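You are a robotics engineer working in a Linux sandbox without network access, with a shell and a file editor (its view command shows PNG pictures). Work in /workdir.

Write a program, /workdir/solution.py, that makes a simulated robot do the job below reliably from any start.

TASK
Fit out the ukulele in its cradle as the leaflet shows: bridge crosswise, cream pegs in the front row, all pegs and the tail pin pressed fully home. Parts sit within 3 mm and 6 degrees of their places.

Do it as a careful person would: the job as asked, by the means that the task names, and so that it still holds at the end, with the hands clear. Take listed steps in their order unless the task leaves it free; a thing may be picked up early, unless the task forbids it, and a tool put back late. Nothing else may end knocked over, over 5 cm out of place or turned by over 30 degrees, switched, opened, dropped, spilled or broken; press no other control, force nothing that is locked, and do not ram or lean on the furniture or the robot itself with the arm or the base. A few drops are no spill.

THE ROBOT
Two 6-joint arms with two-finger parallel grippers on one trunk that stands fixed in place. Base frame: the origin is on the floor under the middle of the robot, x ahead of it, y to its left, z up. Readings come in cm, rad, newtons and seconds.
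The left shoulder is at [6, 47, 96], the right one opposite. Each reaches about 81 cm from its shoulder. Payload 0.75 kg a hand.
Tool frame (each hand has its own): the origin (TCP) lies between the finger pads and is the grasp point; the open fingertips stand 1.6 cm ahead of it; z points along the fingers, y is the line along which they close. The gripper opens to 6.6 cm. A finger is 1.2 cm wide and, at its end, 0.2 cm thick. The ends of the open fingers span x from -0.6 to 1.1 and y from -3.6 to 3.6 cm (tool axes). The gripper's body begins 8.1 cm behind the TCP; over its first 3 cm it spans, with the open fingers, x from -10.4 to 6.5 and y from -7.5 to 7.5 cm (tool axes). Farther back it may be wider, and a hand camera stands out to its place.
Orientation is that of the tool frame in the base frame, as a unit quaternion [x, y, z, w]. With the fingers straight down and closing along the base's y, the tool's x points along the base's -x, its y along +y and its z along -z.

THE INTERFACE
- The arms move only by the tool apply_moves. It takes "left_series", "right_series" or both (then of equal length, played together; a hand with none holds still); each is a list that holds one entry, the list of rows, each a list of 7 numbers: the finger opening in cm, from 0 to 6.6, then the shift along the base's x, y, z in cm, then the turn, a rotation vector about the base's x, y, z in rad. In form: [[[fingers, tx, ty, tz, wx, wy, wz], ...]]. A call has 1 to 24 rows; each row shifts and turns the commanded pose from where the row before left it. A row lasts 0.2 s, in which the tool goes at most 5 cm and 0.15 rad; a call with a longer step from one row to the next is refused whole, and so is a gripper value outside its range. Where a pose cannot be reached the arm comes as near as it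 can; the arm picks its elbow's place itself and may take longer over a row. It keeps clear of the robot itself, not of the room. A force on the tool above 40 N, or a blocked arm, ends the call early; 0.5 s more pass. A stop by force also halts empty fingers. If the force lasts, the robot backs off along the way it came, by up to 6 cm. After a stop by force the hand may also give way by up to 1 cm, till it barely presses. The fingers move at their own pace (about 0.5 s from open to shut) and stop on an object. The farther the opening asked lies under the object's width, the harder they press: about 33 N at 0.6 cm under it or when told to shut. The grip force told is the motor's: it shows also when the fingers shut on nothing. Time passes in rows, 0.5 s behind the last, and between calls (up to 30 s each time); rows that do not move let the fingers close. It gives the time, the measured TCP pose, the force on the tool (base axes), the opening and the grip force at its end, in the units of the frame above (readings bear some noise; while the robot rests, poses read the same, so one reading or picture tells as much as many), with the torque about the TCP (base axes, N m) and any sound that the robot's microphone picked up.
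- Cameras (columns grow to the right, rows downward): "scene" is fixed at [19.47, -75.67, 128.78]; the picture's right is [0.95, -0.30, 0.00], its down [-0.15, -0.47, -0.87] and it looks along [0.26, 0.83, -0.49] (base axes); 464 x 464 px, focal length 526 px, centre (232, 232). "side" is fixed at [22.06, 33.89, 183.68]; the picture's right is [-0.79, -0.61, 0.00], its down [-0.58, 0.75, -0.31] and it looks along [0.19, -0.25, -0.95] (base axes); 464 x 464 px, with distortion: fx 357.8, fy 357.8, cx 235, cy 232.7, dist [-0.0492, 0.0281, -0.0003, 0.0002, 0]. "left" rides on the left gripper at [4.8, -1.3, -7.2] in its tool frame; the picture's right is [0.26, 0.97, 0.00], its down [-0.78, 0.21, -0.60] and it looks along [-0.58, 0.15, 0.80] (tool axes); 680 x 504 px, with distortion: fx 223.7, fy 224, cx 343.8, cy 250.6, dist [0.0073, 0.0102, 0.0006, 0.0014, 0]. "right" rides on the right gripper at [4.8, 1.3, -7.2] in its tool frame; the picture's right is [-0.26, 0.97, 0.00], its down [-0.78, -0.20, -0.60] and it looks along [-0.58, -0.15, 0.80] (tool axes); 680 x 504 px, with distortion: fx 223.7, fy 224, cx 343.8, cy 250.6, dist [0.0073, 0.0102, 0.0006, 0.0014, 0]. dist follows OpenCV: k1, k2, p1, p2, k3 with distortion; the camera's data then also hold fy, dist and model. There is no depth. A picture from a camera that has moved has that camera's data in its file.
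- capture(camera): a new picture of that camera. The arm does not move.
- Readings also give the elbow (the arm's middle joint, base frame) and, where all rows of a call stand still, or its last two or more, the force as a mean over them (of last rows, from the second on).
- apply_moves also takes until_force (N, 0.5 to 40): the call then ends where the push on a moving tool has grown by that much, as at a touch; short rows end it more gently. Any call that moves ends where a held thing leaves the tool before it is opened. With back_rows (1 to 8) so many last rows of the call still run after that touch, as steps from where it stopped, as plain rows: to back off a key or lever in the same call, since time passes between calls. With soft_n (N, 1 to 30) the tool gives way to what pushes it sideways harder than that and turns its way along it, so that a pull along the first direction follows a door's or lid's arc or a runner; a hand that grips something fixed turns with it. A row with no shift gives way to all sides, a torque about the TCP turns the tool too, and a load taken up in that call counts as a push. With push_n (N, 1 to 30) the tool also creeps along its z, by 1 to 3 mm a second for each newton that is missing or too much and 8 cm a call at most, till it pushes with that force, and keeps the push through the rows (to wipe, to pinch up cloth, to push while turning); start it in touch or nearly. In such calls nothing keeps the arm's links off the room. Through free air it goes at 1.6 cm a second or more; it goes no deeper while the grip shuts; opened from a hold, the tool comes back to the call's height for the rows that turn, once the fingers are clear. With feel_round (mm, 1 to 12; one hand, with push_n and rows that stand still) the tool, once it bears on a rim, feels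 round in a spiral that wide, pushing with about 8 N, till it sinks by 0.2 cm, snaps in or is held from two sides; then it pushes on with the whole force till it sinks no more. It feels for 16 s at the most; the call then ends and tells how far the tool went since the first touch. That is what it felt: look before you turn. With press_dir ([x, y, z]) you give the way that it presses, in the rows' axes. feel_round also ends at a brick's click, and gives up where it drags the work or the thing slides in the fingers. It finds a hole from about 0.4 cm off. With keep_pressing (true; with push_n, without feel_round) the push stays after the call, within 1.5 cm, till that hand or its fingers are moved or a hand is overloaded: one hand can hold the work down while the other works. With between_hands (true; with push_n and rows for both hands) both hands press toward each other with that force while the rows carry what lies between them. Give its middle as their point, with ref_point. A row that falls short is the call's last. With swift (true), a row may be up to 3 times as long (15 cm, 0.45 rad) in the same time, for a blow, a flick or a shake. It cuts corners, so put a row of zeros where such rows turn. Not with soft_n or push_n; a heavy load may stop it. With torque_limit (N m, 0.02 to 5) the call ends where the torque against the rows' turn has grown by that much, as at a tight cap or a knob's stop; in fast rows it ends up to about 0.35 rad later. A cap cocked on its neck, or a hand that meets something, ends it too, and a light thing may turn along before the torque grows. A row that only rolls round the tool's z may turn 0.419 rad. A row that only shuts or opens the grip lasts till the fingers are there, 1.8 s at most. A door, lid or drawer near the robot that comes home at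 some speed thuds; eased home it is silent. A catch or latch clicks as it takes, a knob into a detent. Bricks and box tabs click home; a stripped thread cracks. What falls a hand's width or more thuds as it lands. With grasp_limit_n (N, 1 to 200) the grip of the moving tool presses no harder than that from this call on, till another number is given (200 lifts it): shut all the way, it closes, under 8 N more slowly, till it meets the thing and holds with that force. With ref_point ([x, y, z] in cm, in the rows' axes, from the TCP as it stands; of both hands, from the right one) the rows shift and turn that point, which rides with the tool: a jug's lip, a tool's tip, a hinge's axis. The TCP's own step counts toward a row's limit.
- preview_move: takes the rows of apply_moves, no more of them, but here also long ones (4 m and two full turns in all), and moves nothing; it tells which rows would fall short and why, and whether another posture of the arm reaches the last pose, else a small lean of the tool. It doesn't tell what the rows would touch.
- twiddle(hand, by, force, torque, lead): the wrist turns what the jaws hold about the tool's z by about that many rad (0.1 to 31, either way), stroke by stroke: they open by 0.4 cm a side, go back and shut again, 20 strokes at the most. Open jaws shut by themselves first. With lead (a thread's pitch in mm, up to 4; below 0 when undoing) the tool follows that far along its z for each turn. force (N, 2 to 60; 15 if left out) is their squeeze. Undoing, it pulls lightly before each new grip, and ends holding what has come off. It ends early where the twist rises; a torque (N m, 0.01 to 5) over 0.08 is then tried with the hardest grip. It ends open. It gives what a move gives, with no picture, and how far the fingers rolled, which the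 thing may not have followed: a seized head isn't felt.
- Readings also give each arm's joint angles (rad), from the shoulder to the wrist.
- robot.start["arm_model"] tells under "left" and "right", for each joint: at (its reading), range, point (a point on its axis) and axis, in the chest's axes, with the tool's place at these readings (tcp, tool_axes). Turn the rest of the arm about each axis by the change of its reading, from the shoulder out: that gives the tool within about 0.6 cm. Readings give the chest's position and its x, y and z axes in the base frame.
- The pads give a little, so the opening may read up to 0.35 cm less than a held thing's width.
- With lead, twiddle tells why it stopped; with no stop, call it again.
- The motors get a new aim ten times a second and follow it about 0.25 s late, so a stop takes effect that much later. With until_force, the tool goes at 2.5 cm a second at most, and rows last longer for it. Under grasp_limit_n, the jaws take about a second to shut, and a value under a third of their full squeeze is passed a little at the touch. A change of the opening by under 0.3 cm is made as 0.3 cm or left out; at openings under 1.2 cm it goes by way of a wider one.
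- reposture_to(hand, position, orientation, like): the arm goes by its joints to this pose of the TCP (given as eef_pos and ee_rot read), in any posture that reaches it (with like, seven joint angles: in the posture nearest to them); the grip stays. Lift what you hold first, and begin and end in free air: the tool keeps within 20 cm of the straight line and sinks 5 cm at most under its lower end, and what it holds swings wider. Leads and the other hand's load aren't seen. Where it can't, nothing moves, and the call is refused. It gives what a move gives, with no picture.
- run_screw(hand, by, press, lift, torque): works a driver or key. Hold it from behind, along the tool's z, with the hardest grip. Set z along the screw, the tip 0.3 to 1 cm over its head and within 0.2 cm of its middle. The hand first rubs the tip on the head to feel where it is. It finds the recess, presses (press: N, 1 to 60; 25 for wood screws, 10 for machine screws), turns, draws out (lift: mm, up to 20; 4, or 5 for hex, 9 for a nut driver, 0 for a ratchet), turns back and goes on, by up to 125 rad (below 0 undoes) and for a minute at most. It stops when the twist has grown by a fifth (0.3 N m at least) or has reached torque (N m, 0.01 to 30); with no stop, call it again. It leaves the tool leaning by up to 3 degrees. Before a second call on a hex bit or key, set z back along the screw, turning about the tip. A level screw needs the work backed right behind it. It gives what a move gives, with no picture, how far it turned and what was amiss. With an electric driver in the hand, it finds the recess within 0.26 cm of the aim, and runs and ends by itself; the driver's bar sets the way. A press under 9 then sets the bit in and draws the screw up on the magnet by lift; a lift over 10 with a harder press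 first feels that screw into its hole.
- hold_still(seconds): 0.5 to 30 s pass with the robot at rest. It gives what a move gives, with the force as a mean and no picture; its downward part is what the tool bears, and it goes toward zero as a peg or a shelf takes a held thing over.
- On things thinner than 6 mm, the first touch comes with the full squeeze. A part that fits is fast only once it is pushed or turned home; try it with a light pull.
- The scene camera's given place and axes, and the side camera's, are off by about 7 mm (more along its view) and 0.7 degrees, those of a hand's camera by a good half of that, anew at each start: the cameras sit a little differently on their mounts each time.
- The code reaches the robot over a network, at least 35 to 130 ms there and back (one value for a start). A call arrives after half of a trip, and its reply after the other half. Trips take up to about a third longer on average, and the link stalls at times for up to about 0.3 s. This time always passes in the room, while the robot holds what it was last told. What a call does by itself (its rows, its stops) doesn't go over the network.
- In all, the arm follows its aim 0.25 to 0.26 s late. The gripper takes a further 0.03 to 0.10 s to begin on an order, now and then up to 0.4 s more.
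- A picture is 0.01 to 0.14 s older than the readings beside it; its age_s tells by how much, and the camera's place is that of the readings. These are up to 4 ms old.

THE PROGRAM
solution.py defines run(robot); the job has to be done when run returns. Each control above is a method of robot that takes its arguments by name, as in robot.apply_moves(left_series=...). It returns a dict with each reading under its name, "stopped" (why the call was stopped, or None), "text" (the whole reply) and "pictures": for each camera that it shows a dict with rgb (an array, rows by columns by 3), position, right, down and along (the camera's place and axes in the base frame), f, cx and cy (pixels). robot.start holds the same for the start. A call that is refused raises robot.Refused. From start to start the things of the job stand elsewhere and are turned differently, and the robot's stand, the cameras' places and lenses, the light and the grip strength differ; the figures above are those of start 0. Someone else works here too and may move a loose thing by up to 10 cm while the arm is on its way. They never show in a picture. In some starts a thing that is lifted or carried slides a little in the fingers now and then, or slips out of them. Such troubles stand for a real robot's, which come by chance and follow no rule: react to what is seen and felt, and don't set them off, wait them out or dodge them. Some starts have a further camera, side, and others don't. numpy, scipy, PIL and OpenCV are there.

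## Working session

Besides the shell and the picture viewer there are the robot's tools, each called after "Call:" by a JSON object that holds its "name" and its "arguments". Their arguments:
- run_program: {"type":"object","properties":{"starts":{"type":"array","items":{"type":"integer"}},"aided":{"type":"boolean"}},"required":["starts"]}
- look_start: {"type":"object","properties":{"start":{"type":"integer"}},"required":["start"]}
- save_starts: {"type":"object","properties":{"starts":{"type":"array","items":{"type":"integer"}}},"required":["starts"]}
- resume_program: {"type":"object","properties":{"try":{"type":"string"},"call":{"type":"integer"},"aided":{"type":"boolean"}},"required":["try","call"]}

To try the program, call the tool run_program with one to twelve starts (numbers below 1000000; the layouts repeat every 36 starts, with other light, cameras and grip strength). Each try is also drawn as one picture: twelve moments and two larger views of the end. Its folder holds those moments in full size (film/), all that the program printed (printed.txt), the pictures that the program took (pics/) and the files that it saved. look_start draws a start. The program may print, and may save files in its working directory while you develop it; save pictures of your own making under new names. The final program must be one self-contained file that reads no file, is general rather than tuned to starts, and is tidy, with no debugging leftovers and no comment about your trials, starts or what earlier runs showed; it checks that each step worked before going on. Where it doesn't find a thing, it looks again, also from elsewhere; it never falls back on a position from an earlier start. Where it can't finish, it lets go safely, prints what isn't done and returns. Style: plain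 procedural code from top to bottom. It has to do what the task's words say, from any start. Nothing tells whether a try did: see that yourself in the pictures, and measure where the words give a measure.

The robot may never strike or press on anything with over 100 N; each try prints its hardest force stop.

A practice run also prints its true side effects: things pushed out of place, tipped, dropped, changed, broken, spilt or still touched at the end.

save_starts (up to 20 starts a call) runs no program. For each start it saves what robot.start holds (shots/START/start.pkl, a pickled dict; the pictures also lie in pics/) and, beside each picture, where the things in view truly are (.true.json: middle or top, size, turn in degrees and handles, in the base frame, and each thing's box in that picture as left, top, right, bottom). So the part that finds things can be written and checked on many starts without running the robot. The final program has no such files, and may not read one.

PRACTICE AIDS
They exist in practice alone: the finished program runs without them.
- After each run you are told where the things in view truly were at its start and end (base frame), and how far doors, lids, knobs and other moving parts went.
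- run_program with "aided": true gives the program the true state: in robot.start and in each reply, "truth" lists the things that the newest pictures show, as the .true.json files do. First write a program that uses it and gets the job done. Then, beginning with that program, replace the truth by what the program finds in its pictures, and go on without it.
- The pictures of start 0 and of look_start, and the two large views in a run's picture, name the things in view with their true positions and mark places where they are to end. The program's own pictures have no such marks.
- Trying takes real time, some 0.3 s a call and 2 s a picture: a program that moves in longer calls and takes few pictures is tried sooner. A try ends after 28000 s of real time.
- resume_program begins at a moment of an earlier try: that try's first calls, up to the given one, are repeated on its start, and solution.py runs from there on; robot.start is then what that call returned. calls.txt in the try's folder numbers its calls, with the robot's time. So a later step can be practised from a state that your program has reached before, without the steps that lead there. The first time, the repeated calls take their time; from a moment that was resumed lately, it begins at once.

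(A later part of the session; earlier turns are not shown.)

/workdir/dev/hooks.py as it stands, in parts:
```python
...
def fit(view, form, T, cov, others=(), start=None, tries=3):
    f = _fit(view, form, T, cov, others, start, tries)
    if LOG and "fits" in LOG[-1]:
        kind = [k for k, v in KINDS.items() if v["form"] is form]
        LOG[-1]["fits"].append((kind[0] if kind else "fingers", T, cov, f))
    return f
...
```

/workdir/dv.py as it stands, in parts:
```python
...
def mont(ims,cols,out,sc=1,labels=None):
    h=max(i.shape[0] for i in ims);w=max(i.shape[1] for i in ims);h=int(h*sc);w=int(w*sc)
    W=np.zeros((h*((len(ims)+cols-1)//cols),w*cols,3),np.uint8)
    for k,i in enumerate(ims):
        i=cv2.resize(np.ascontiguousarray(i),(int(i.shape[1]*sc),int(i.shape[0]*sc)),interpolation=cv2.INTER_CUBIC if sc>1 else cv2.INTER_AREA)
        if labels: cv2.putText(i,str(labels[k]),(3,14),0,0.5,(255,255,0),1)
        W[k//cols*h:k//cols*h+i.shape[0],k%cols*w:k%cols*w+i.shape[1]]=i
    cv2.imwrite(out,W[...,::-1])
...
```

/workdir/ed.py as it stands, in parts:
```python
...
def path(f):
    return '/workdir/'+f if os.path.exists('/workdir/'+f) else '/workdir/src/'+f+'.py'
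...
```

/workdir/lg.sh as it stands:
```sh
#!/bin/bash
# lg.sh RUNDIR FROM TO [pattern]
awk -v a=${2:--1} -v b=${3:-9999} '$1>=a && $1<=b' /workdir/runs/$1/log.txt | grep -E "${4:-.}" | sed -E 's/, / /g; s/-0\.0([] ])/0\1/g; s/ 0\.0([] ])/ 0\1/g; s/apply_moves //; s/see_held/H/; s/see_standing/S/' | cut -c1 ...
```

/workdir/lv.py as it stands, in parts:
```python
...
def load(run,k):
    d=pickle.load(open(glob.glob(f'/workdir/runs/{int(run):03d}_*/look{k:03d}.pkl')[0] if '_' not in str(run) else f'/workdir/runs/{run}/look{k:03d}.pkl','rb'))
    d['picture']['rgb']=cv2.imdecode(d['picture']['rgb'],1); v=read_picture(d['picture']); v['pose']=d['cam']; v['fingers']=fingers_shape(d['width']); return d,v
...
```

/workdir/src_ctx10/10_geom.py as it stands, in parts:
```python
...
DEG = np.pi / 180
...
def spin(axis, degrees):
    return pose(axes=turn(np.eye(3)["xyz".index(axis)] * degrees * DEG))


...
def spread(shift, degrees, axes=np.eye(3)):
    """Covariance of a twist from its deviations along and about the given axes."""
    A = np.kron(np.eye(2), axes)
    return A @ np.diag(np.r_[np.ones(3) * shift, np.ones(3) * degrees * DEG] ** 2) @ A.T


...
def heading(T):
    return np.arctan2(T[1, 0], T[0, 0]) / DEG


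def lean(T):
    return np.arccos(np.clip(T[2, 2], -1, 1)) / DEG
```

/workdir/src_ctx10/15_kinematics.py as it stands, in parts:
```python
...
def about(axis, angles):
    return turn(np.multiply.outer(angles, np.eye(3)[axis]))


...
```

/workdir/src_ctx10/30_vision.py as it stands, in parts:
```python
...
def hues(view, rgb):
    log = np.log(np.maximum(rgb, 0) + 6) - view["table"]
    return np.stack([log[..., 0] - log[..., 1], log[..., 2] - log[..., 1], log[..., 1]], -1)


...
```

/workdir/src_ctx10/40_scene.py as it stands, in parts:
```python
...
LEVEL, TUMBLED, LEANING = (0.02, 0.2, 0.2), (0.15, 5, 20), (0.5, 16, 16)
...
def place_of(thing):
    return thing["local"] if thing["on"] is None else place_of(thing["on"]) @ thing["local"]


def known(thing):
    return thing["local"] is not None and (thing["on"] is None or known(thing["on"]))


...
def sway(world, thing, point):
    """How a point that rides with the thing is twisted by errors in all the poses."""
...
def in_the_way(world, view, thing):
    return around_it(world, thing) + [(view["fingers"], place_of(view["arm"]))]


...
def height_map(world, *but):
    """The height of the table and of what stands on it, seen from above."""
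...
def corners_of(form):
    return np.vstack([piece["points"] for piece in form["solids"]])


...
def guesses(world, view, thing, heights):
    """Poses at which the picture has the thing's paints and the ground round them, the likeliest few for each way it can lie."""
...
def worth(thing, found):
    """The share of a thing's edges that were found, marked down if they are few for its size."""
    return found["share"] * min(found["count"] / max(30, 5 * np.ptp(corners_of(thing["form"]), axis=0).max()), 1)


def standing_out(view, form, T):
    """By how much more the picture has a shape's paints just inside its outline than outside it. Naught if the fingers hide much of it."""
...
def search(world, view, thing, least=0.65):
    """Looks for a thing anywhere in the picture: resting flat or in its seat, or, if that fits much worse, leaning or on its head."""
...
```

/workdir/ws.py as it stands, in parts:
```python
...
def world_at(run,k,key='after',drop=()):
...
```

View /workdir/v/a.png

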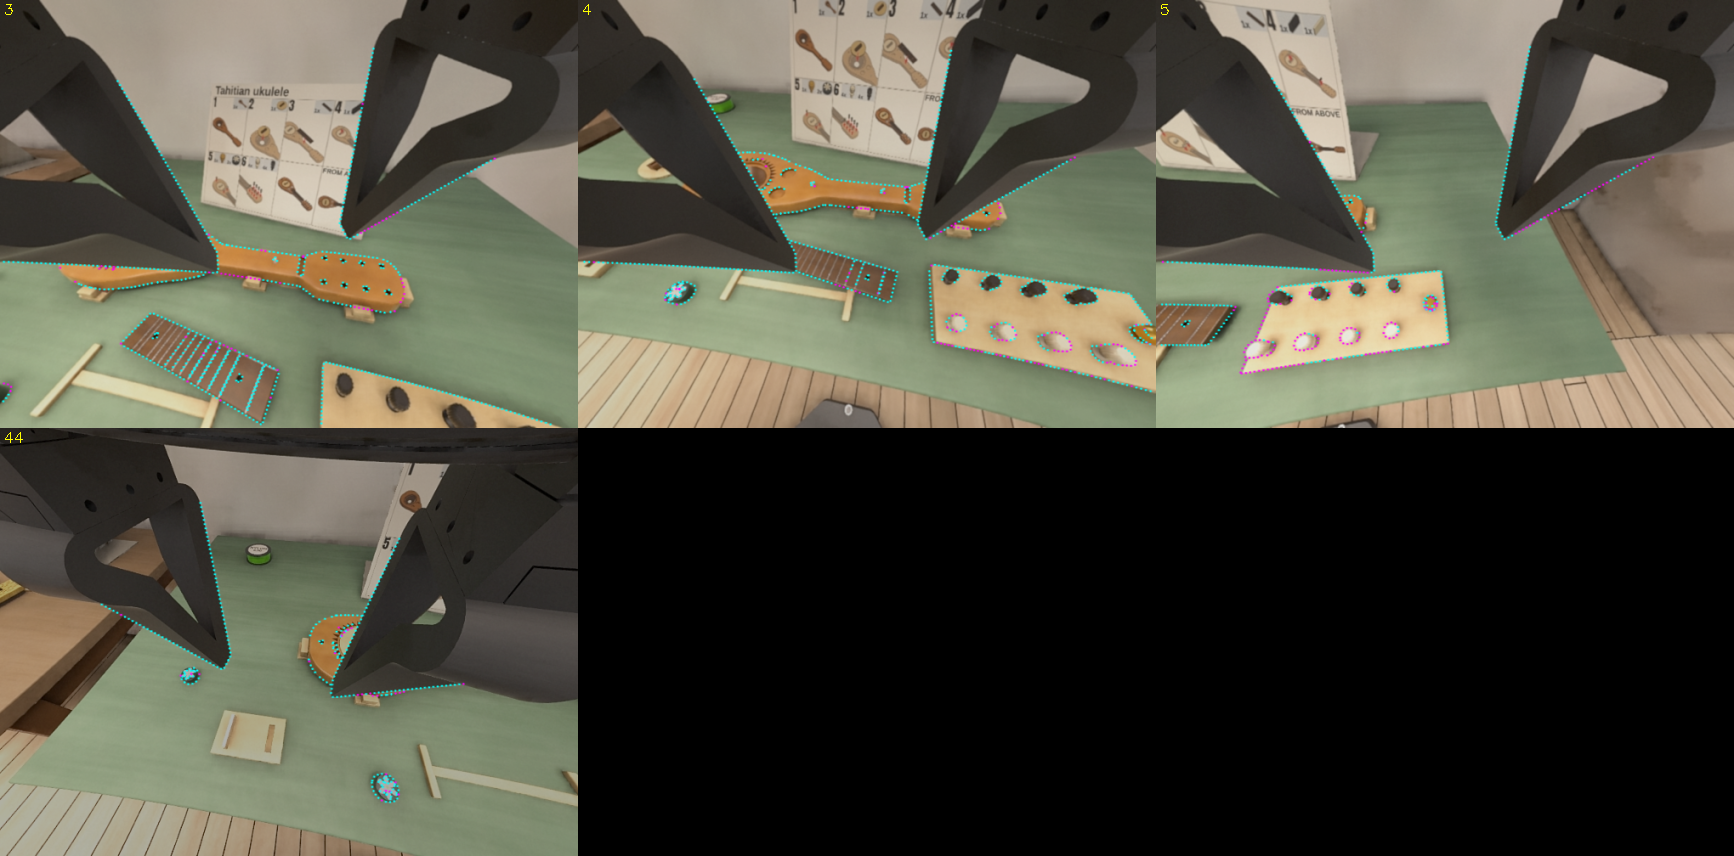

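```bash
cd /workdir; cat > t47.py <<'E'
from ws import *
run=sys.argv[1]; name=sys.argv[2]
for k in sys.argv[3:]:
    w,v,D=world_at(run,int(k)); print(k, [n for n in ('block','saddle') if n in D['after']])
    t=w['things'][name]; t['local']=None; H=height_map(w,t); table=w['things']['table']; slant=LEVEL; rough=0.4+np.ptp(corners_of(t['form']))/40
    for T in guesses(w,v,t,H):
        cam=sway(w,table,T[:3,3])-sway(w,v['arm'],T[:3,3]); cov=spread([rough,rough,slant[0]],[*slant[1:],10],about(2,heading(T)*DEG))+cam@w['cov']@cam.T
        f=fit(v,t['form'],T,cov,in_the_way(w,v,t),tries=3); print('  guess',T[:3,3].round(1),round(heading(T)),round(lean(T)),'->',f['pose'][:3,3].round(1),round(heading(f['pose'])),'%.2f/%d worth %.2f out %.2f'%(f['share'],f['count'],worth(t,f),standing_out(v,t['form'],f['pose'])))
    print('  search',search(w,v,t))
    if known(t):
        holder=t; part=w['things']['saddle']; fingers=[(v['fingers'],place_of(v['arm']))]
        for d in (0,180):
            f=fit(v,part['form'],place_of(holder)@spin('z',d)@part['kept'][1],spread(0.2,1),fingers,tries=1); print('   saddle',d,round(f['share'],2),f['count'])
E
python3 t47.py 027_start49 block 2 44 45 46; python3 t47.py 027_start44 block 2; cat src/20_shapes* | head -40
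```

```text
2 []
  guess [65.4 46.2 74.7] 50 0 -> [65.  46.4 74.6] 53 0.03/3 worth 0.00 out 0.07
  guess [66.2 46.2 74.7] -70 0 -> [66.2 46.2 74.7] -70 0.04/4 worth 0.00 out 0.10
  guess [64.2 46.6 74.7] -30 0 -> [64.5 46.9 74.7] -29 0.02/1 worth 0.00 out 0.05
  guess [66.2 46.2 74.7] -10 0 -> [66.  46.3 74.6] -8 0.02/1 worth 0.00 out 0.16
  guess [63.8 46.6 74.7] 30 0 -> [63.8 46.7 74.7] 29 0.06/2 worth 0.00 out 0.03
  search False
44 []
  search False
45 []
  guess [53.4 23.  74. ] -90 0 -> [53.4 21.4 74.1] -91 0.35/7 worth 0.05 out 0.14
  guess [53.8 22.2 74. ] -10 0 -> [53.4 19.4 74.2] -4 0.28/11 worth 0.06 out 0.05
  guess [53.  24.6 74. ] -30 0 -> [54.9 23.1 74.1] -40 0.10/6 worth 0.01 out 0.11
  guess [53.  24.6 74. ] -90 0 -> [52.8 21.5 74.2] -92 0.35/7 worth 0.05 out -0.01
  search False
46 []
  guess [33.  54.6 74. ] 10 0 -> [32.6 54.3 74. ] 0 0.29/48 worth 0.28 out 0.12
  guess [53.8 23.4 74. ] -70 0 -> [53.7 24.  74. ] -77 0.10/3 worth 0.01 out 0.07
  guess [33.  56.6 74. ] 10 0 -> [32.6 56.7 74.1] -1 0.33/61 worth 0.33 out 0.26
  guess [53.8 25.  74. ] -50 0 -> [54.5 26.4 74.1] -47 0.19/10 worth 0.04 out 0.11
  guess [53.8 22.2 74. ] -10 0 -> [54.9 19.6 74.2] -9 0.23/9 worth 0.04 out 0.07
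  search False
2 []
  guess [44.2 40.2 74.1] 10 0 -> [44.  40.6 74.1] 0 0.31/48 worth 0.30 out 0.18
  guess [62.6 46.6 74.7] -50 0 -> [63.5 47.3 74.8] -43 0.08/6 worth 0.01 out 0.14
  guess [62.2 45.8 74.7] 50 0 -> [62.3 46.1 74.7] 52 0.09/4 worth 0.01 out 0.08
  guess [63.  47.8 74.7] 30 0 -> [62.9 47.9 74.7] 27 0.24/3 worth 0.01 out 0.23
  guess [63.  48.2 74.7] -90 0 -> [63.3 48.2 74.7] -88 0.05/2 worth 0.00 out 0.00
  search False
# ---------------------------------------------------------------- shapes

# A paint is a box in (log red/green, log blue/green, log green), taken against the table's green. Glossy paints have a second box.
PAINTS = {
    "table": [[(-0.09, 0.09), (-0.12, 0.12), (-0.85, 0.45)]],
    "orange": [[(0.46, 0.72), (-0.75, -0.03), (-0.62, 0.35)], [(0.34, 0.50), (-0.03, 0.20), (-0.10, 0.70)]],
    "wood": [[(0.31, 0.44), (-0.32, -0.04), (-0.40, 0.55)]],
    "cream": [[(0.18, 0.33), (-0.02, 0.25), (-0.45, 0.90)]],
    "brown": [[(0.30, 0.62), (-0.35, 0.15), (-1.50, -0.35)], [(0.28, 0.45), (0.00, 0.25), (-0.80, -0.08)]],
    "black": [[(-0.15, 0.60), (-0.45, 0.45), (-4.00, -0.85)]],
    "ebony": [[(-0.15, 0.45), (-0.30, 0.50), (-4.00, -1.00)], [(0.13, 0.32), (0.08, 0.32), (-1.00, -0.25)]],
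    "ink": [[(-0.10, 1.60), (-1.60, 0.45), (-4.00, -0.55)]],
    "brass": [[(0.05, 1.00), (-2.20, -0.66), (-1.60, 0.10)], [(0.30, 0.60), (-1.10, -0.52), (-0.05, 0.90)]],
    "shell": [[(-0.35, 0.55), (-0.30, 0.35), (-3.00, -0.70)], [(0.05, 0.30), (0.12, 0.35), (-0.90, 1.20)]],
    "petal": [[(0.12, 0.32), (0.02, 0.30), (-0.25, 1.20)]],
    "any": [[(-9, 9), (-9, 9), (-9, 9)]],
}
PAINT = {name: k for k, name in enumerate(PAINTS)}
PAINT_BOX = np.array([[boxes[0], boxes[-1]] for boxes in PAINTS.values()], np.float32)
PAINT_SOFT = np.array([0.05, 0.08, 0.14], np.float32)


def circle(radius, x=0.0, y=0.0, n=24):
    a = np.arange(n) * 2 * np.pi / n
    return np.c_[x + radius * np.cos(a), y + radius * np.sin(a)]


def oblong(length, width, x=0.0, y=0.0):
    return np.array([[1, 1], [-1, 1], [-1, -1], [1, -1]]) * [length / 2, width / 2] + [x, y]


def at_height(outline, z):
    return np.c_[outline, np.full(len(outline), float(z))]


def solid(points, paint, weight=1.0):
    """A convex piece. Its outline in a picture is fitted with that weight."""
    points = np.asarray(points, float)
    planes = np.unique(np.round(ConvexHull(points).equations, 5), axis=0)
    middle = points.mean(0)
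```

```bash
cd /workdir; cat t35.py; ls runs | awk -F_ '{print $1}' | uniq -c | tr '\n' ' '; cat hu.py | head -30; ls runs/027_start49 | grep -v look; df -h . | tail -1
```

```text
from ws import *
if sys.argv[1]=='ghost':
    for run,name,ks in (('021_start19','nut',(48,52,54,55,70,73,80,82,83)),('021_start14','medallion 1',(75,76,79,82)),('021_start19','medallion 1',(128,129,130,131,132))):
        for k in ks:
            w,v,D=world_at(run,k,drop=(name,)); w['begun']=True; t=w['things'][name]; t['hand']=v['arm']
            r=search(w,v,t); print(run,k,r,*((place_of(t)[:3,3].round(2),round(lean(place_of(t))),in_seat(t),'%.2f'%sighting(w,v,t)['share']) if r else ()))
else:
    for run in sys.argv[2:]:
        for k in range(8):
            D,_=load(run,k); new=[n for n in D['after'] if n not in D['before'] and kind(n) in('soundboard','fretboard','nut','medallion','rack','block')]
            out=''
            for n in new:
                drop=[n]+[m for m in D['after'] if (n=='rack' and ('peg' in m or 'pin' in m)) or (n=='block' and m=='saddle') or (n=='medallion 1' and m=='medallion 2' and m in new)]
                w,v,D=world_at(run,k,drop=drop); t=w['things'][n]; cr=standing_out(v,t['form'],D['after'][n]); r=search(w,v,t)
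                out+=' %s %s c%.2f'%(n[:3],'%.1f'%np.linalg.norm(place_of(t)[:3,3]-D['after'][n][:3,3]) if r else 'MISS',cr)
            if out: print(run[4:],k,out)
      1 003       1 004       1 005       1 006       1 007       1 008       1 009       4 010       1 011       1 012       1 013       1 014       1 015       2 016       4 017       4 018       8 019       4 020       8 021      10 022       1 023       1 024       1 025       1 026      10 027 import sys; sys.argv=sys.argv[:1]+sys.argv[1:]
from lv import *
import re
for d in sorted(sum((glob.glob('runs/%03d_start*'%int(r)) for r in sys.argv[1:]),[])):
    run=d[5:]; acc={}
    for k in list(range(0,12))+list(range(30,150,6)):
        try: D,v=load(run,k)
        except Exception: continue
        A=D['after']; pl=placed(D)+[(v['fingers'],A[D['hand']])]
        hue=hues(v,cv2.GaussianBlur(v['rgb'],(0,0),0.7))
        pts={}
        if 'ukulele' in A: pts['uku']=carry(A['ukulele'],[(x,y,0.02) for x in (-3.2,3.2) for y in (-11,-6.3,7.5)]+[(0,y,0.02) for y in (-12,-34,-37,-40,-43)])
        B=A.get('block'); 
        if B is None and 'ukulele' in A: u=A['ukulele'][:3,3]; B=pose([u[0]-17,u[1]+18,74]) if run.endswith('start1') else None
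        if B is not None: pts['blo']=carry(B,[(x,y,1.02) for x in (-2,0,2) for y in (-1,0,1)])
        if 'rack' in A: pts['rac']=carry(A['rack'],[(0,y,1.77) for y in (-5,-2,2,5,8)])
        for n,p in pts.items():
            px=project(v,p); c=carry(inv(v['pose']),p); ok=in_frame(v,px)&(c[:,2]>3)&(np.linalg.norm(c,axis=1)<45)
            dep,_=cast(c/c[:,2:],pieces_of(v,pl)); ok&=dep>c[:,2]-0.1
            if ok.sum()>2: acc.setdefault((D['hand'][0],n),[]).append(np.median(hue[px[ok,1].round().astype(int),px[ok,0].round().astype(int)],0))
        acc.setdefault((D['hand'][0],'tab'),[]).append(v['table']-v['table'][1])
    print(run,' | '.join('%s %s '%k+' '.join('%.2f'%x for x in np.median(acc[k],0)[:(3 if k[1]!='uku' else 2)][[0,2] if k[1]=='tab' else slice(None)]) for k in [('l','tab'),('l','uku'),('l','blo'),('r','tab'),('r','uku'),('r','rac')] if k in acc))
calls.txt
film
film.png
log.txt
moves.pkl
pics
printed.txt
sends.pkl
solution.py
/dev/vda        252G   12G   70G  14% /
```

```bash
cd /workdir; python3 hu.py 19 21 22 27 2>&1 | cut -c1-200; python3 - <<'E'
import sys; sys.argv=['x']
sys.path.insert(0,'/workdir')
from lv import *
for run,k,px in (('027_start49',44,(680-1-250/0.85,504-1-(740-428)/0.85)),):
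    D,v=load(run,k); hue=hues(v,cv2.GaussianBlur(v['rgb'],(0,0),0.7)); x,y=map(int,px)
    print(hue[y-3:y+4,x-3:x+4].reshape(-1,3).mean(0), v['rgb'][y,x], np.exp(v['table']))
E
```

```text
019_start1 l tab -0.12 -0.28 | l uku 0.60 -0.45 | l blo 0.33 -0.09 0.26 | r tab -0.14 -0.28 | r uku 0.59 -0.33 | r rac 0.36 -0.12 0.36
019_start10 l tab -0.14 -0.31 | l uku 0.61 -0.36 | l blo 0.38 -0.13 0.32 | r tab -0.16 -0.28 | r uku 0.65 -0.50 | r rac 0.36 -0.13 0.33
019_start11 l tab -0.12 -0.30 | l uku 0.60 -0.37 | l blo 0.31 -0.12 0.29 | r tab -0.17 -0.28 | r uku 0.64 -0.51 | r rac 0.36 -0.14 0.32
019_start2 l tab -0.11 -0.29 | l uku 0.62 -0.38 | l blo 0.37 -0.12 0.37 | r tab -0.12 -0.32 | r uku 0.65 -0.47 | r rac 0.37 -0.14 0.33
019_start4 l tab -0.20 -0.28 | l uku 0.59 -0.34 | l blo 0.36 -0.11 0.27 | r tab -0.19 -0.27 | r uku 0.62 -0.45 | r rac 0.36 -0.10 0.30
019_start6 l tab -0.14 -0.25 | l uku 0.60 -0.42 | l blo 0.28 -0.11 0.29 | r tab -0.15 -0.25 | r uku 0.63 -0.48 | r rac 0.34 -0.10 0.39
019_start7 l tab -0.20 -0.25 | l uku 0.63 -0.45 | l blo 0.37 -0.12 0.30 | r tab -0.18 -0.21 | r uku 0.64 -0.46 | r rac 0.37 -0.13 0.26
019_start9 l tab -0.17 -0.25 | l uku 0.62 -0.41 | l blo 0.38 -0.14 0.27 | r tab -0.17 -0.26 | r uku 0.63 -0.43 | r rac 0.36 -0.12 0.29
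021_start13 l tab -0.14 -0.31 | l uku 0.59 -0.40 | l blo 0.35 -0.11 0.26 | r tab -0.11 -0.32 | r uku 0.63 -0.39 | r rac 0.36 -0.12 0.33
021_start14 l tab -0.08 -0.34 | l uku 0.62 -0.43 | l blo 0.37 -0.14 0.30 | r tab -0.13 -0.32 | r uku 0.64 -0.46 | r rac 0.37 -0.14 0.26
021_start16 l tab -0.22 -0.24 | l uku 0.63 -0.39 | l blo 0.37 -0.11 0.45 | r tab -0.24 -0.21 | r uku 0.65 -0.47 | r rac 0.37 -0.12 0.27
021_start17 l tab -0.17 -0.30 | l uku 0.61 -0.43 | l blo 0.35 -0.11 0.29 | r tab -0.21 -0.26 | r uku 0.62 -0.43 | r rac 0.36 -0.11 0.20
021_start18 l tab -0.21 -0.19 | l uku 0.64 -0.40 | l blo 0.38 -0.13 0.32 | r tab -0.20 -0.18 | r uku 0.66 -0.48 | r rac 0.37 -0.14 0.32
021_start19 l tab -0.17 -0.26 | l uku 0.61 -0.35 | l blo 0.37 -0.14 0.27 | r tab -0.13 -0.29 | r uku 0.64 -0.48 | r rac 0.37 -0.14 0.33
021_start23 l tab -0.23 -0.20 | l uku 0.58 -0.47 | l blo 0.21 -0.03 0.29 | r tab -0.24 -0.18 | r uku 0.64 -0.46 | r rac 0.36 -0.11 0.26
021_start27 l tab -0.17 -0.24 | l uku 0.60 -0.42 | l blo 0.32 -0.11 0.31 | r tab -0.19 -0.23 | r uku 0.64 -0.45 | r rac 0.36 -0.12 0.27
022_start20 l tab -0.21 -0.24 | l uku 0.62 -0.40 | l blo 0.37 -0.13 0.31 | r tab -0.21 -0.21 | r uku 0.65 -0.49 | r rac 0.37 -0.13 0.33
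022_start21 l tab -0.18 -0.27 | l uku 0.64 -0.42 | l blo 0.37 -0.11 0.52 | r tab -0.18 -0.25 | r uku 0.63 -0.41 | r rac 0.37 -0.12 0.42
022_start22 l tab -0.17 -0.30 | l uku 0.62 -0.40 | l blo 0.37 -0.12 0.29 | r tab -0.22 -0.25 | r uku 0.63 -0.48 | r rac 0.36 -0.12 0.35
022_start24 l tab -0.13 -0.28 | l uku 0.59 -0.33 | l blo 0.38 -0.14 0.30 | r tab -0.17 -0.25 | r uku 0.63 -0.44 | r rac 0.37 -0.15 0.29
022_start25 l tab -0.11 -0.32 | l uku 0.61 -0.38 | l blo 0.33 -0.10 0.28 | r tab -0.20 -0.25 | r uku 0.62 -0.40 | r rac 0.37 -0.11 0.36
022_start32 l tab -0.18 -0.25 | l uku 0.59 -0.42 | l blo 0.25 -0.04 0.39 | r tab -0.23 -0.24 | r uku 0.64 -0.48 | r rac 0.36 -0.10 0.32
022_start33 l tab -0.09 -0.36 | l uku 0.61 -0.43 | l blo 0.35 -0.11 0.38 | r tab -0.09 -0.35 | r uku 0.64 -0.46 | r rac 0.36 -0.12 0.25
022_start36 l tab -0.21 -0.26 | l uku 0.63 -0.42 | l blo 0.38 -0.12 0.34 | r tab -0.15 -0.28 | r uku 0.64 -0.45 | r rac 0.37 -0.13 0.30
022_start37 l tab -0.14 -0.28 | l uku 0.61 -0.41 | l blo 0.36 -0.12 0.29 | r tab -0.13 -0.29 | r uku 0.65 -0.45 | r rac 0.36 -0.13 0.29
022_start38 l tab -0.22 -0.25 | l uku 0.62 -0.40 | l blo 0.37 -0.10 0.50 | r tab -0.21 -0.20 | r uku 0.65 -0.46 | r rac 0.36 -0.12 0.34
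027_start28 l tab -0.14 -0.30 | l uku 0.63 -0.44 | l blo 0.37 -0.13 0.28 | r tab -0.18 -0.30 | r uku 0.63 -0.40 | r rac 0.36 -0.12 0.42
027_start30 l tab -0.12 -0.31 | l uku 0.61 -0.40 | l blo 0.36 -0.11 0.29 | r tab -0.16 -0.28 | r uku 0.62 -0.48 | r rac 0.35 -0.11 0.27
027_start44 l tab -0.12 -0.35 | l uku 0.56 -0.43 | l blo 0.02 0.00 0.01 | r tab -0.14 -0.34 | r uku 0.56 -0.22 | r rac 0.35 -0.12 0.30
027_start49 l tab -0.11 -0.27 | l uku 0.55 -0.45 | r tab -0.14 -0.29 | r uku 0.63 -0.49 | r rac 0.32 -0.08 0.31
027_start51 l tab -0.14 -0.34 | l uku 0.64 -0.40 | l blo 0.36 -0.14 0.35 | r tab -0.16 -0.31 | r uku 0.64 -0.49 | r rac 0.36 -0.13 0.35
027_start52 l tab -0.18 -0.30 | l uku 0.61 -0.41 | l blo 0.37 -0.12 0.27 | r tab -0.25 -0.25 | r uku 0.64 -0.43 | r rac 0.37 -0.13 0.28
027_start59 l tab -0.12 -0.35 | l uku 0.62 -0.44 | l blo 0.33 -0.12 0.36 | r tab -0.17 -0.33 | r uku 0.63 -0.47 | r rac 0.36 -0.12 0.27
027_start67 l tab -0.16 -0.31 | l uku 0.62 -0.42 | l blo 0.36 -0.11 0.46 | r tab -0.15 -0.32 | r uku 0.65 -0.47 | r rac 0.36 -0.11 0.44
027_start72 l tab -0.13 -0.31 | l uku 0.61 -0.42 | l blo 0.37 -0.11 0.32 | r tab -0.18 -0.30 | r uku 0.63 -0.45 | r rac 0.36 -0.13 0.29
027_start73 l tab -0.11 -0.38 | l uku 0.60 -0.37 | l blo 0.36 -0.14 0.17 | r tab -0.15 -0.34 | r uku 0.62 -0.45 | r rac 0.36 -0.13 0.32
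[0.144 0.018 0.246] [159.789 155.368 120.632] [112.737 126.     96.947]
```

```bash
cd /workdir; rm -f v/a.png; python3 - <<'E'
import sys; sys.argv=['x']
sys.path.insert(0,'/workdir')
from lv import *
ims=[]
for run,k in (('027_start49',44),('027_start49',2),('027_start44',2),('027_start49',46),('021_start23',2),('027_start51',2)):
    D,v=load(run,k); raw=D['picture']['rgb']; ims.append(raw[::-1,::-1].copy())
    print(run,k,np.percentile(raw.reshape(-1,3),[50,99,99.9],axis=0).round().tolist(), np.exp(v['table']).round())
mont(ims,3,'/workdir/v/a.png',0.85)
D,v=load('027_start49',44); raw=D['picture']['rgb'][::-1,::-1]
for x,y in ((294,367),(280,360),(330,360),(350,400),(240,400),(520,395),(100,350),(480,300),(400,250)): print((x,y),raw[y-2:y+3,x-2:x+3].reshape(-1,3).mean(0))
E
```

```text
027_start49 44 [[154.0, 161.0, 118.0], [255.0, 252.0, 219.0], [255.0, 255.0, 239.0]] [113. 126.  97.]
027_start49 2 [[137.0, 141.0, 102.0], [238.0, 231.0, 199.0], [246.0, 235.0, 220.0]] [114. 126.  97.]
027_start44 2 [[147.0, 159.0, 107.0], [255.0, 255.0, 226.0], [255.0, 255.0, 239.0]] [113. 126.  88.]
027_start49 46 [[144.0, 131.0, 95.0], [247.0, 238.0, 205.0], [255.0, 246.0, 216.0]] [112. 126.  97.]
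021_start23 2 [[138.0, 167.0, 134.0], [255.0, 255.0, 244.0], [255.0, 255.0, 255.0]] [102. 126. 104.]
027_start51 2 [[95.0, 97.0, 65.0], [196.0, 168.0, 147.0], [216.0, 200.0, 173.0]] [110. 126.  90.]
(294, 367) [254.24 245.56 189.68]
(280, 360) [254.76 229.28 165.32]
(330, 360) [254.4  241.84 181.48]
(350, 400) [180.64 199.24 154.8 ]
(240, 400) [191.96 213.28 164.36]
(520, 395) [176.92 196.32 148.12]
(100, 350) [208.8  233.6  180.04]
(480, 300) [64.48 59.36 50.8 ]
(400, 250) [234.4  196.72 130.24]
```

View /workdir/v/a.png

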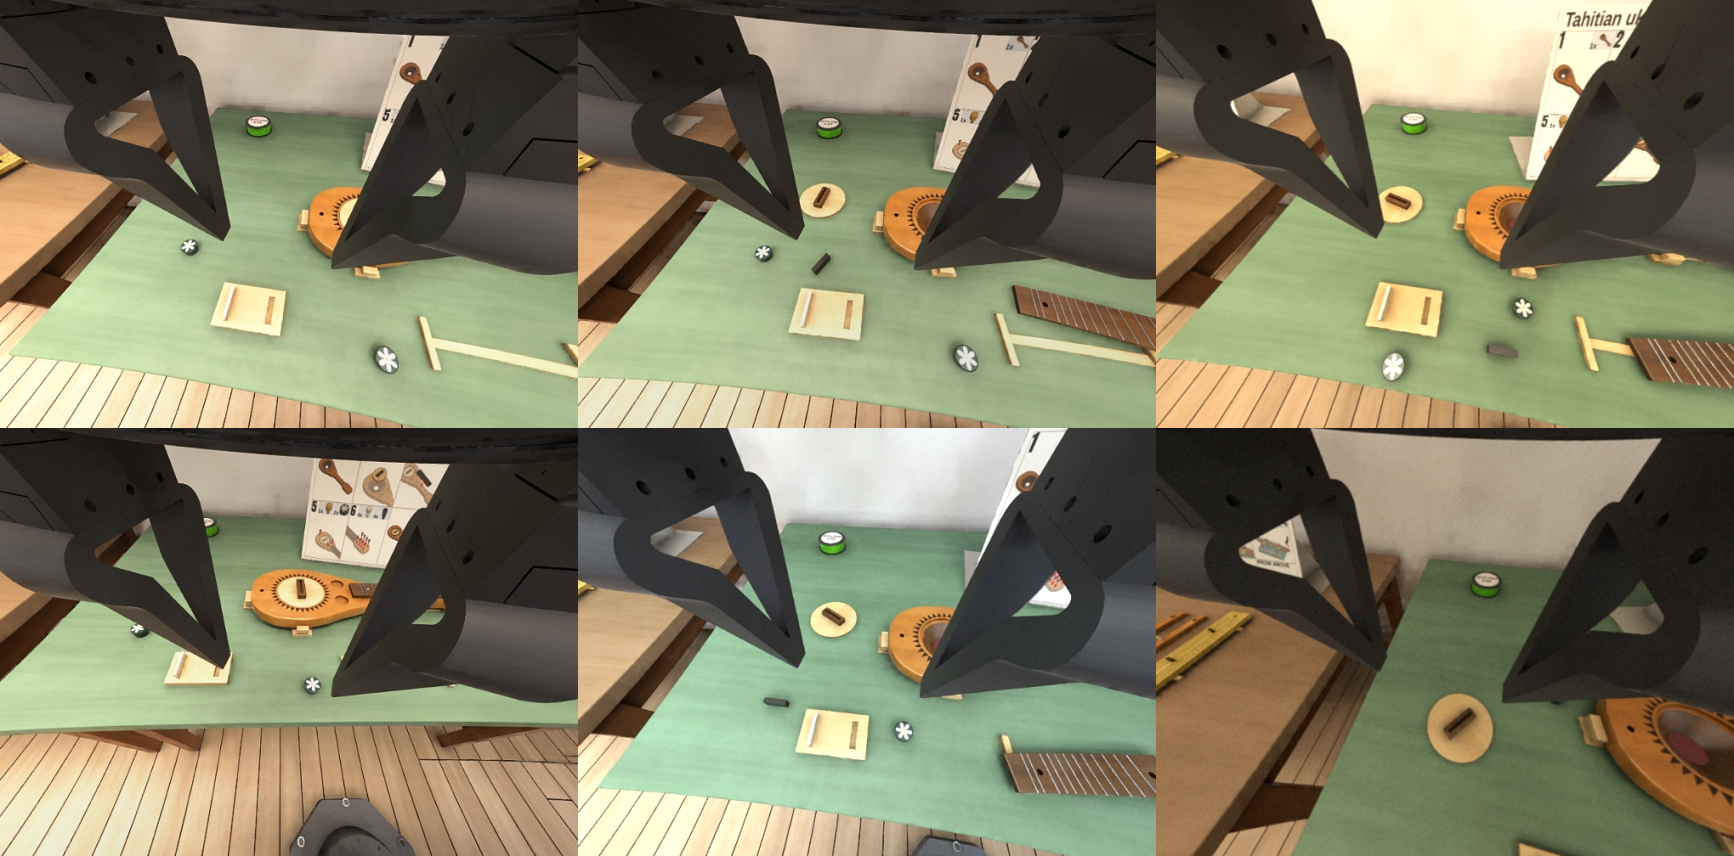

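```bash
cd /workdir; ./lg.sh 027_start44 222 275 | grep -v sink | cut -c1-160 | head -50; echo; ./lg.sh 027_start44 26 194 "pick|enter|inspect|fit_part|set_down|stop|find" | cut -c1-150 | head -60
```

```text
222 survey 26
222 find saddle False
222 fit_part ===== saddle False 77 calls; now 1544 t 2032.5 cpu 196.55 wall 2446.62
224 S True [43.99 -35.76 74.44] cre 0.00/0 cre 0.58/15 tai 0.76/60
225 S True [43.99 -35.75 74.44] cre 0.00/0 cre 0.00/0 tai 0.81/75
225 call 1555 {'stopped': 'stopped in row 7 (right hand): the held thing left the tool; the commanded pose is now the measured one' 'stopped in row 7 (right han
225 H -63.66 -24.54 h -0.63 -0.63 r +0.3 +0.3 +0.0 F [0 1 1] w 0 [0.86 0 3.77] 
225 pick tail pin False right cost 0.04 w 1.8 tilt 10.0 True
240 survey 24
250 survey 25
260 survey 26
260 find tail pin False
260 fit_part ===== tail pin False 99 calls; now 1643 t 2305.5 cpu 279.34 wall 2739.02
261 S True [45.96 23.15 74.05] uku 0.84/311 med 0.91/137 med 0.91/137
262 S True [45.96 23.15 74.05] uku 0.77/148 med 0.91/140 med 0.91/140
263 H -19.90 -0.49 h -0.71 -0.68 r -0.3 +0.4 +0.0 F [11 -4 -10] w 2.62 [0.88 -0.01 2.12] uku 0.71/207 uku 0.73/211 med 0.83/123
263 pick medallion 1 True left cost 0.85 w 2.8 tilt 29.03 False
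264 H -0.29 -0.10 h +5.22 +5.50 r -0.6 +5.8 -0.1 F [-22 14 1] w 2.62 [0.88 -0.01 2.13] uku 0.95/754 med 0.86/125
265 H -0.10 -0.11 h +1.75 +2.04 r -0.4 +6.0 -0.1 F [4 -2 6] w 2.62 [0.87 -0.01 2.14] uku 0.97/642 med 0.78/117 med 0.86/125
266 H -0.16 -0.12 h +0.50 +0.82 r -0.5 +6.5 -0.2 F [-14 8 4] w 2.62 [0.86 -0.01 2.15] uku 0.95/604 med 0.74/113 med 0.75/112
266 line_up 2 -0.16 -0.12 h +0.50 +0.82 r -0.5 +6.5 -0.2
267 H +0.02 -0.01 h -0.54 -0.26 r -0.1 +5.8 -0.1 F [-32 19 9] w 2.62 [0.87 -0.01 2.15] uku 0.96/597 med 0.91/101
267 push_in 4 +0.21 +0.00 h -0.61 -0.36 r +0.0 +5.2 -0.1
267 enter ----- medallion 1 True 21
268 inspect medallion 1 True proud 0.22 -0.00 -0.02 h -0.44 -0.38 r +0.4 -1.2 0 uku 0.95/678 med 0.95/119
268 fit_part ===== medallion 1 True 41 calls; now 1684 t 2365.1 cpu 284.02 wall 2801.12
269 S True [37.18 40.11 74.03] uku 0.79/62 med 0.88/121 med 0.88/121
270 S True [37.19 40.11 74.03] uku 0.03/1 med 0.86/124 med 0.86/124
271 H -31.84 +10.85 h -1.08 -1.06 r -0.5 -0.3 0 F [-2 0 -11] w 2.62 [0.71 -0.02 2.38] uku 0.57/34 uku 0.61/33 med 0.86/120
271 pick medallion 2 True left cost 0.59 w 2.8 tilt 14.02 False
272 H -0.70 -0.44 h +4.90 +5.25 r -1.1 +7.3 -0.2 F [-26 18 -2] w 2.62 [0.7 -0.02 2.4] uku 0.91/1086 med 0.84/115
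273 H -0.05 -0.02 h +1.85 +2.12 r -0.1 +5.6 -0.1 F [6 -3 7] w 2.62 [0.69 -0.02 2.41] uku 0.97/802 med 0.85/110
274 H -0.12 -0.06 h +0.61 +0.90 r -0.1 +6.1 -0.2 F [-23 16 2] w 2.62 [0.68 -0.02 2.43] uku 0.95/640 med 0.89/126
274 line_up 2 -0.12 -0.06 h +0.61 +0.90 r -0.1 +6.1 -0.2
275 H -0.04 -0.04 h -0.44 -0.42 r +0.2 -0.4 0 F [11 -6 16] w 2.62 [0.53 -0.02 2.47] uku 0.95/530 med 0.71/79 med 0.96/117
275 push_in 3 +0.05 -0.05 h -0.41 -0.37 r +0.2 -0.7 -0.0
275 enter ----- medallion 2 True 15

28 pick fretboard True right cost 11.9 w 4.2 tilt 34.52 False
30 call 141 {'stopped': 'stopped in row 4 (right hand): the force on the tool passed its limit at 40 N (the readings are from after the stop); the com
31 call 144 reposture_to {'stopped': 'stopped (right hand): the force on the tool passed its limit at 40 N (the readings are from after the stop); the
35 enter ----- fretboard True 34
36 inspect fretboard True proud 0.17 +0.01 +0.02 h -0.77 -0.73 r +0.6 +0.4 -0.1 uku 0.68/134 fre 0.59/231 fre 0.61/267
36 fit_part ===== fretboard True 57 calls; now 176 t 283.3 cpu 49.41 wall 329.31
40 pick nut True left cost 4.26 w 0.8 tilt 20.0 True
43 set_down True [48.0 2.0 74.04] [47.97 2.03 74.13] 3.91 uku 0.81/111 nut 0.85/62 nut 0.85/62
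46 pick nut True right cost 3.94 w 0.8 tilt 35.79 False
55 call 314 {'stopped': 'stopped in row 2 (right hand): the force on the tool passed its limit at 40 N (the readings are from after the stop); the com
61 call 382 {'stopped': 'stopped in row 2 (right hand): the force on the tool passed its limit at 40 N (the readings are from after the stop); the com
68 enter ----- nut False 220
71 set_down True [47.97 2.03 74.09] [47.83 2.09 74.19] 0.65 nut 0.00/0 nut 0.00/0 nut 0.68/58
73 pick nut False right cost 5.87 w 0.8 tilt 40.82 False
76 pick nut True right cost 6.77 w 0.8 tilt 40.82 False
97 call 708 {'stopped': 'stopped in row 2 (right hand): the force on the tool passed its limit at 40 N (the readings are from after the stop); the com
98 enter ----- nut False 225
101 set_down True [47.88 1.99 74.15] [47.73 2.18 74.37] 1.14 uku 0.87/113 nut 0.73/61 nut 0.73/61
103 pick nut False right cost 10.57 w 0.8 tilt 40.85 False
104 pick nut False right cost 5.72 w 0.8 tilt 40.84 False
107 pick nut True right cost 11.43 w 0.8 tilt 40.85 False
129 enter ----- nut False 239
132 set_down True [47.92 2.21 74.03] [47.58 1.99 73.96] 1.71 nut 0.00/0 nut 0.00/0 nut 0.67/57
134 pick nut False right cost 11.61 w 0.8 tilt 40.88 False
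137 pick nut False left cost 9.96 w 0.8 tilt 5.0 True
141 pick nut True right cost 13.1 w 0.8 tilt 45.84 False
146 call 1088 {'stopped': 'stopped in row 2 (right hand): the force on the tool passed its limit at 40 N (the readings are from after the stop); the c
150 call 1142 {'stopped': 'stopped in row 2 (right hand): the force on the tool passed its limit at 40 N (the readings are from after the stop); the c
154 call 1184 {'stopped': 'stopped in row 2 (right hand): the force on the tool passed its limit at 40 N (the readings are from after the stop); the c
163 enter ----- nut False 242
166 set_down True [48.02 1.38 74.03] [47.9 1.51 74.08] 1.65 nut 0.00/0 nut 0.00/0 nut 0.61/54
170 pick nut True left cost 5.54 w 0.8 tilt 20.0 True
173 set_down True [40.0 2.0 74.03] [40.19 2.06 74.36] 0.44 nut 0.00/0 nut 0.00/0 nut 0.70/53
176 pick nut True right cost 4.51 w 0.8 tilt 40.9 False
190 enter ----- nut True 117
191 inspect nut True proud 0.12 -0.05 +0.01 h -0.53 -0.48 r -0.8 +0.7 +0.3 uku 0.94/357 nut 0.93/42
192 inspect nut True proud 0.15 -0.01 +0.01 h -0.54 -0.45 r -1.0 +1.2 +0.1 uku 0.96/187 nut 0.90/27
192 fit_part ===== nut True 1291 calls; now 1467 t 1846.0 cpu 164.44 wall 2275.14
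```

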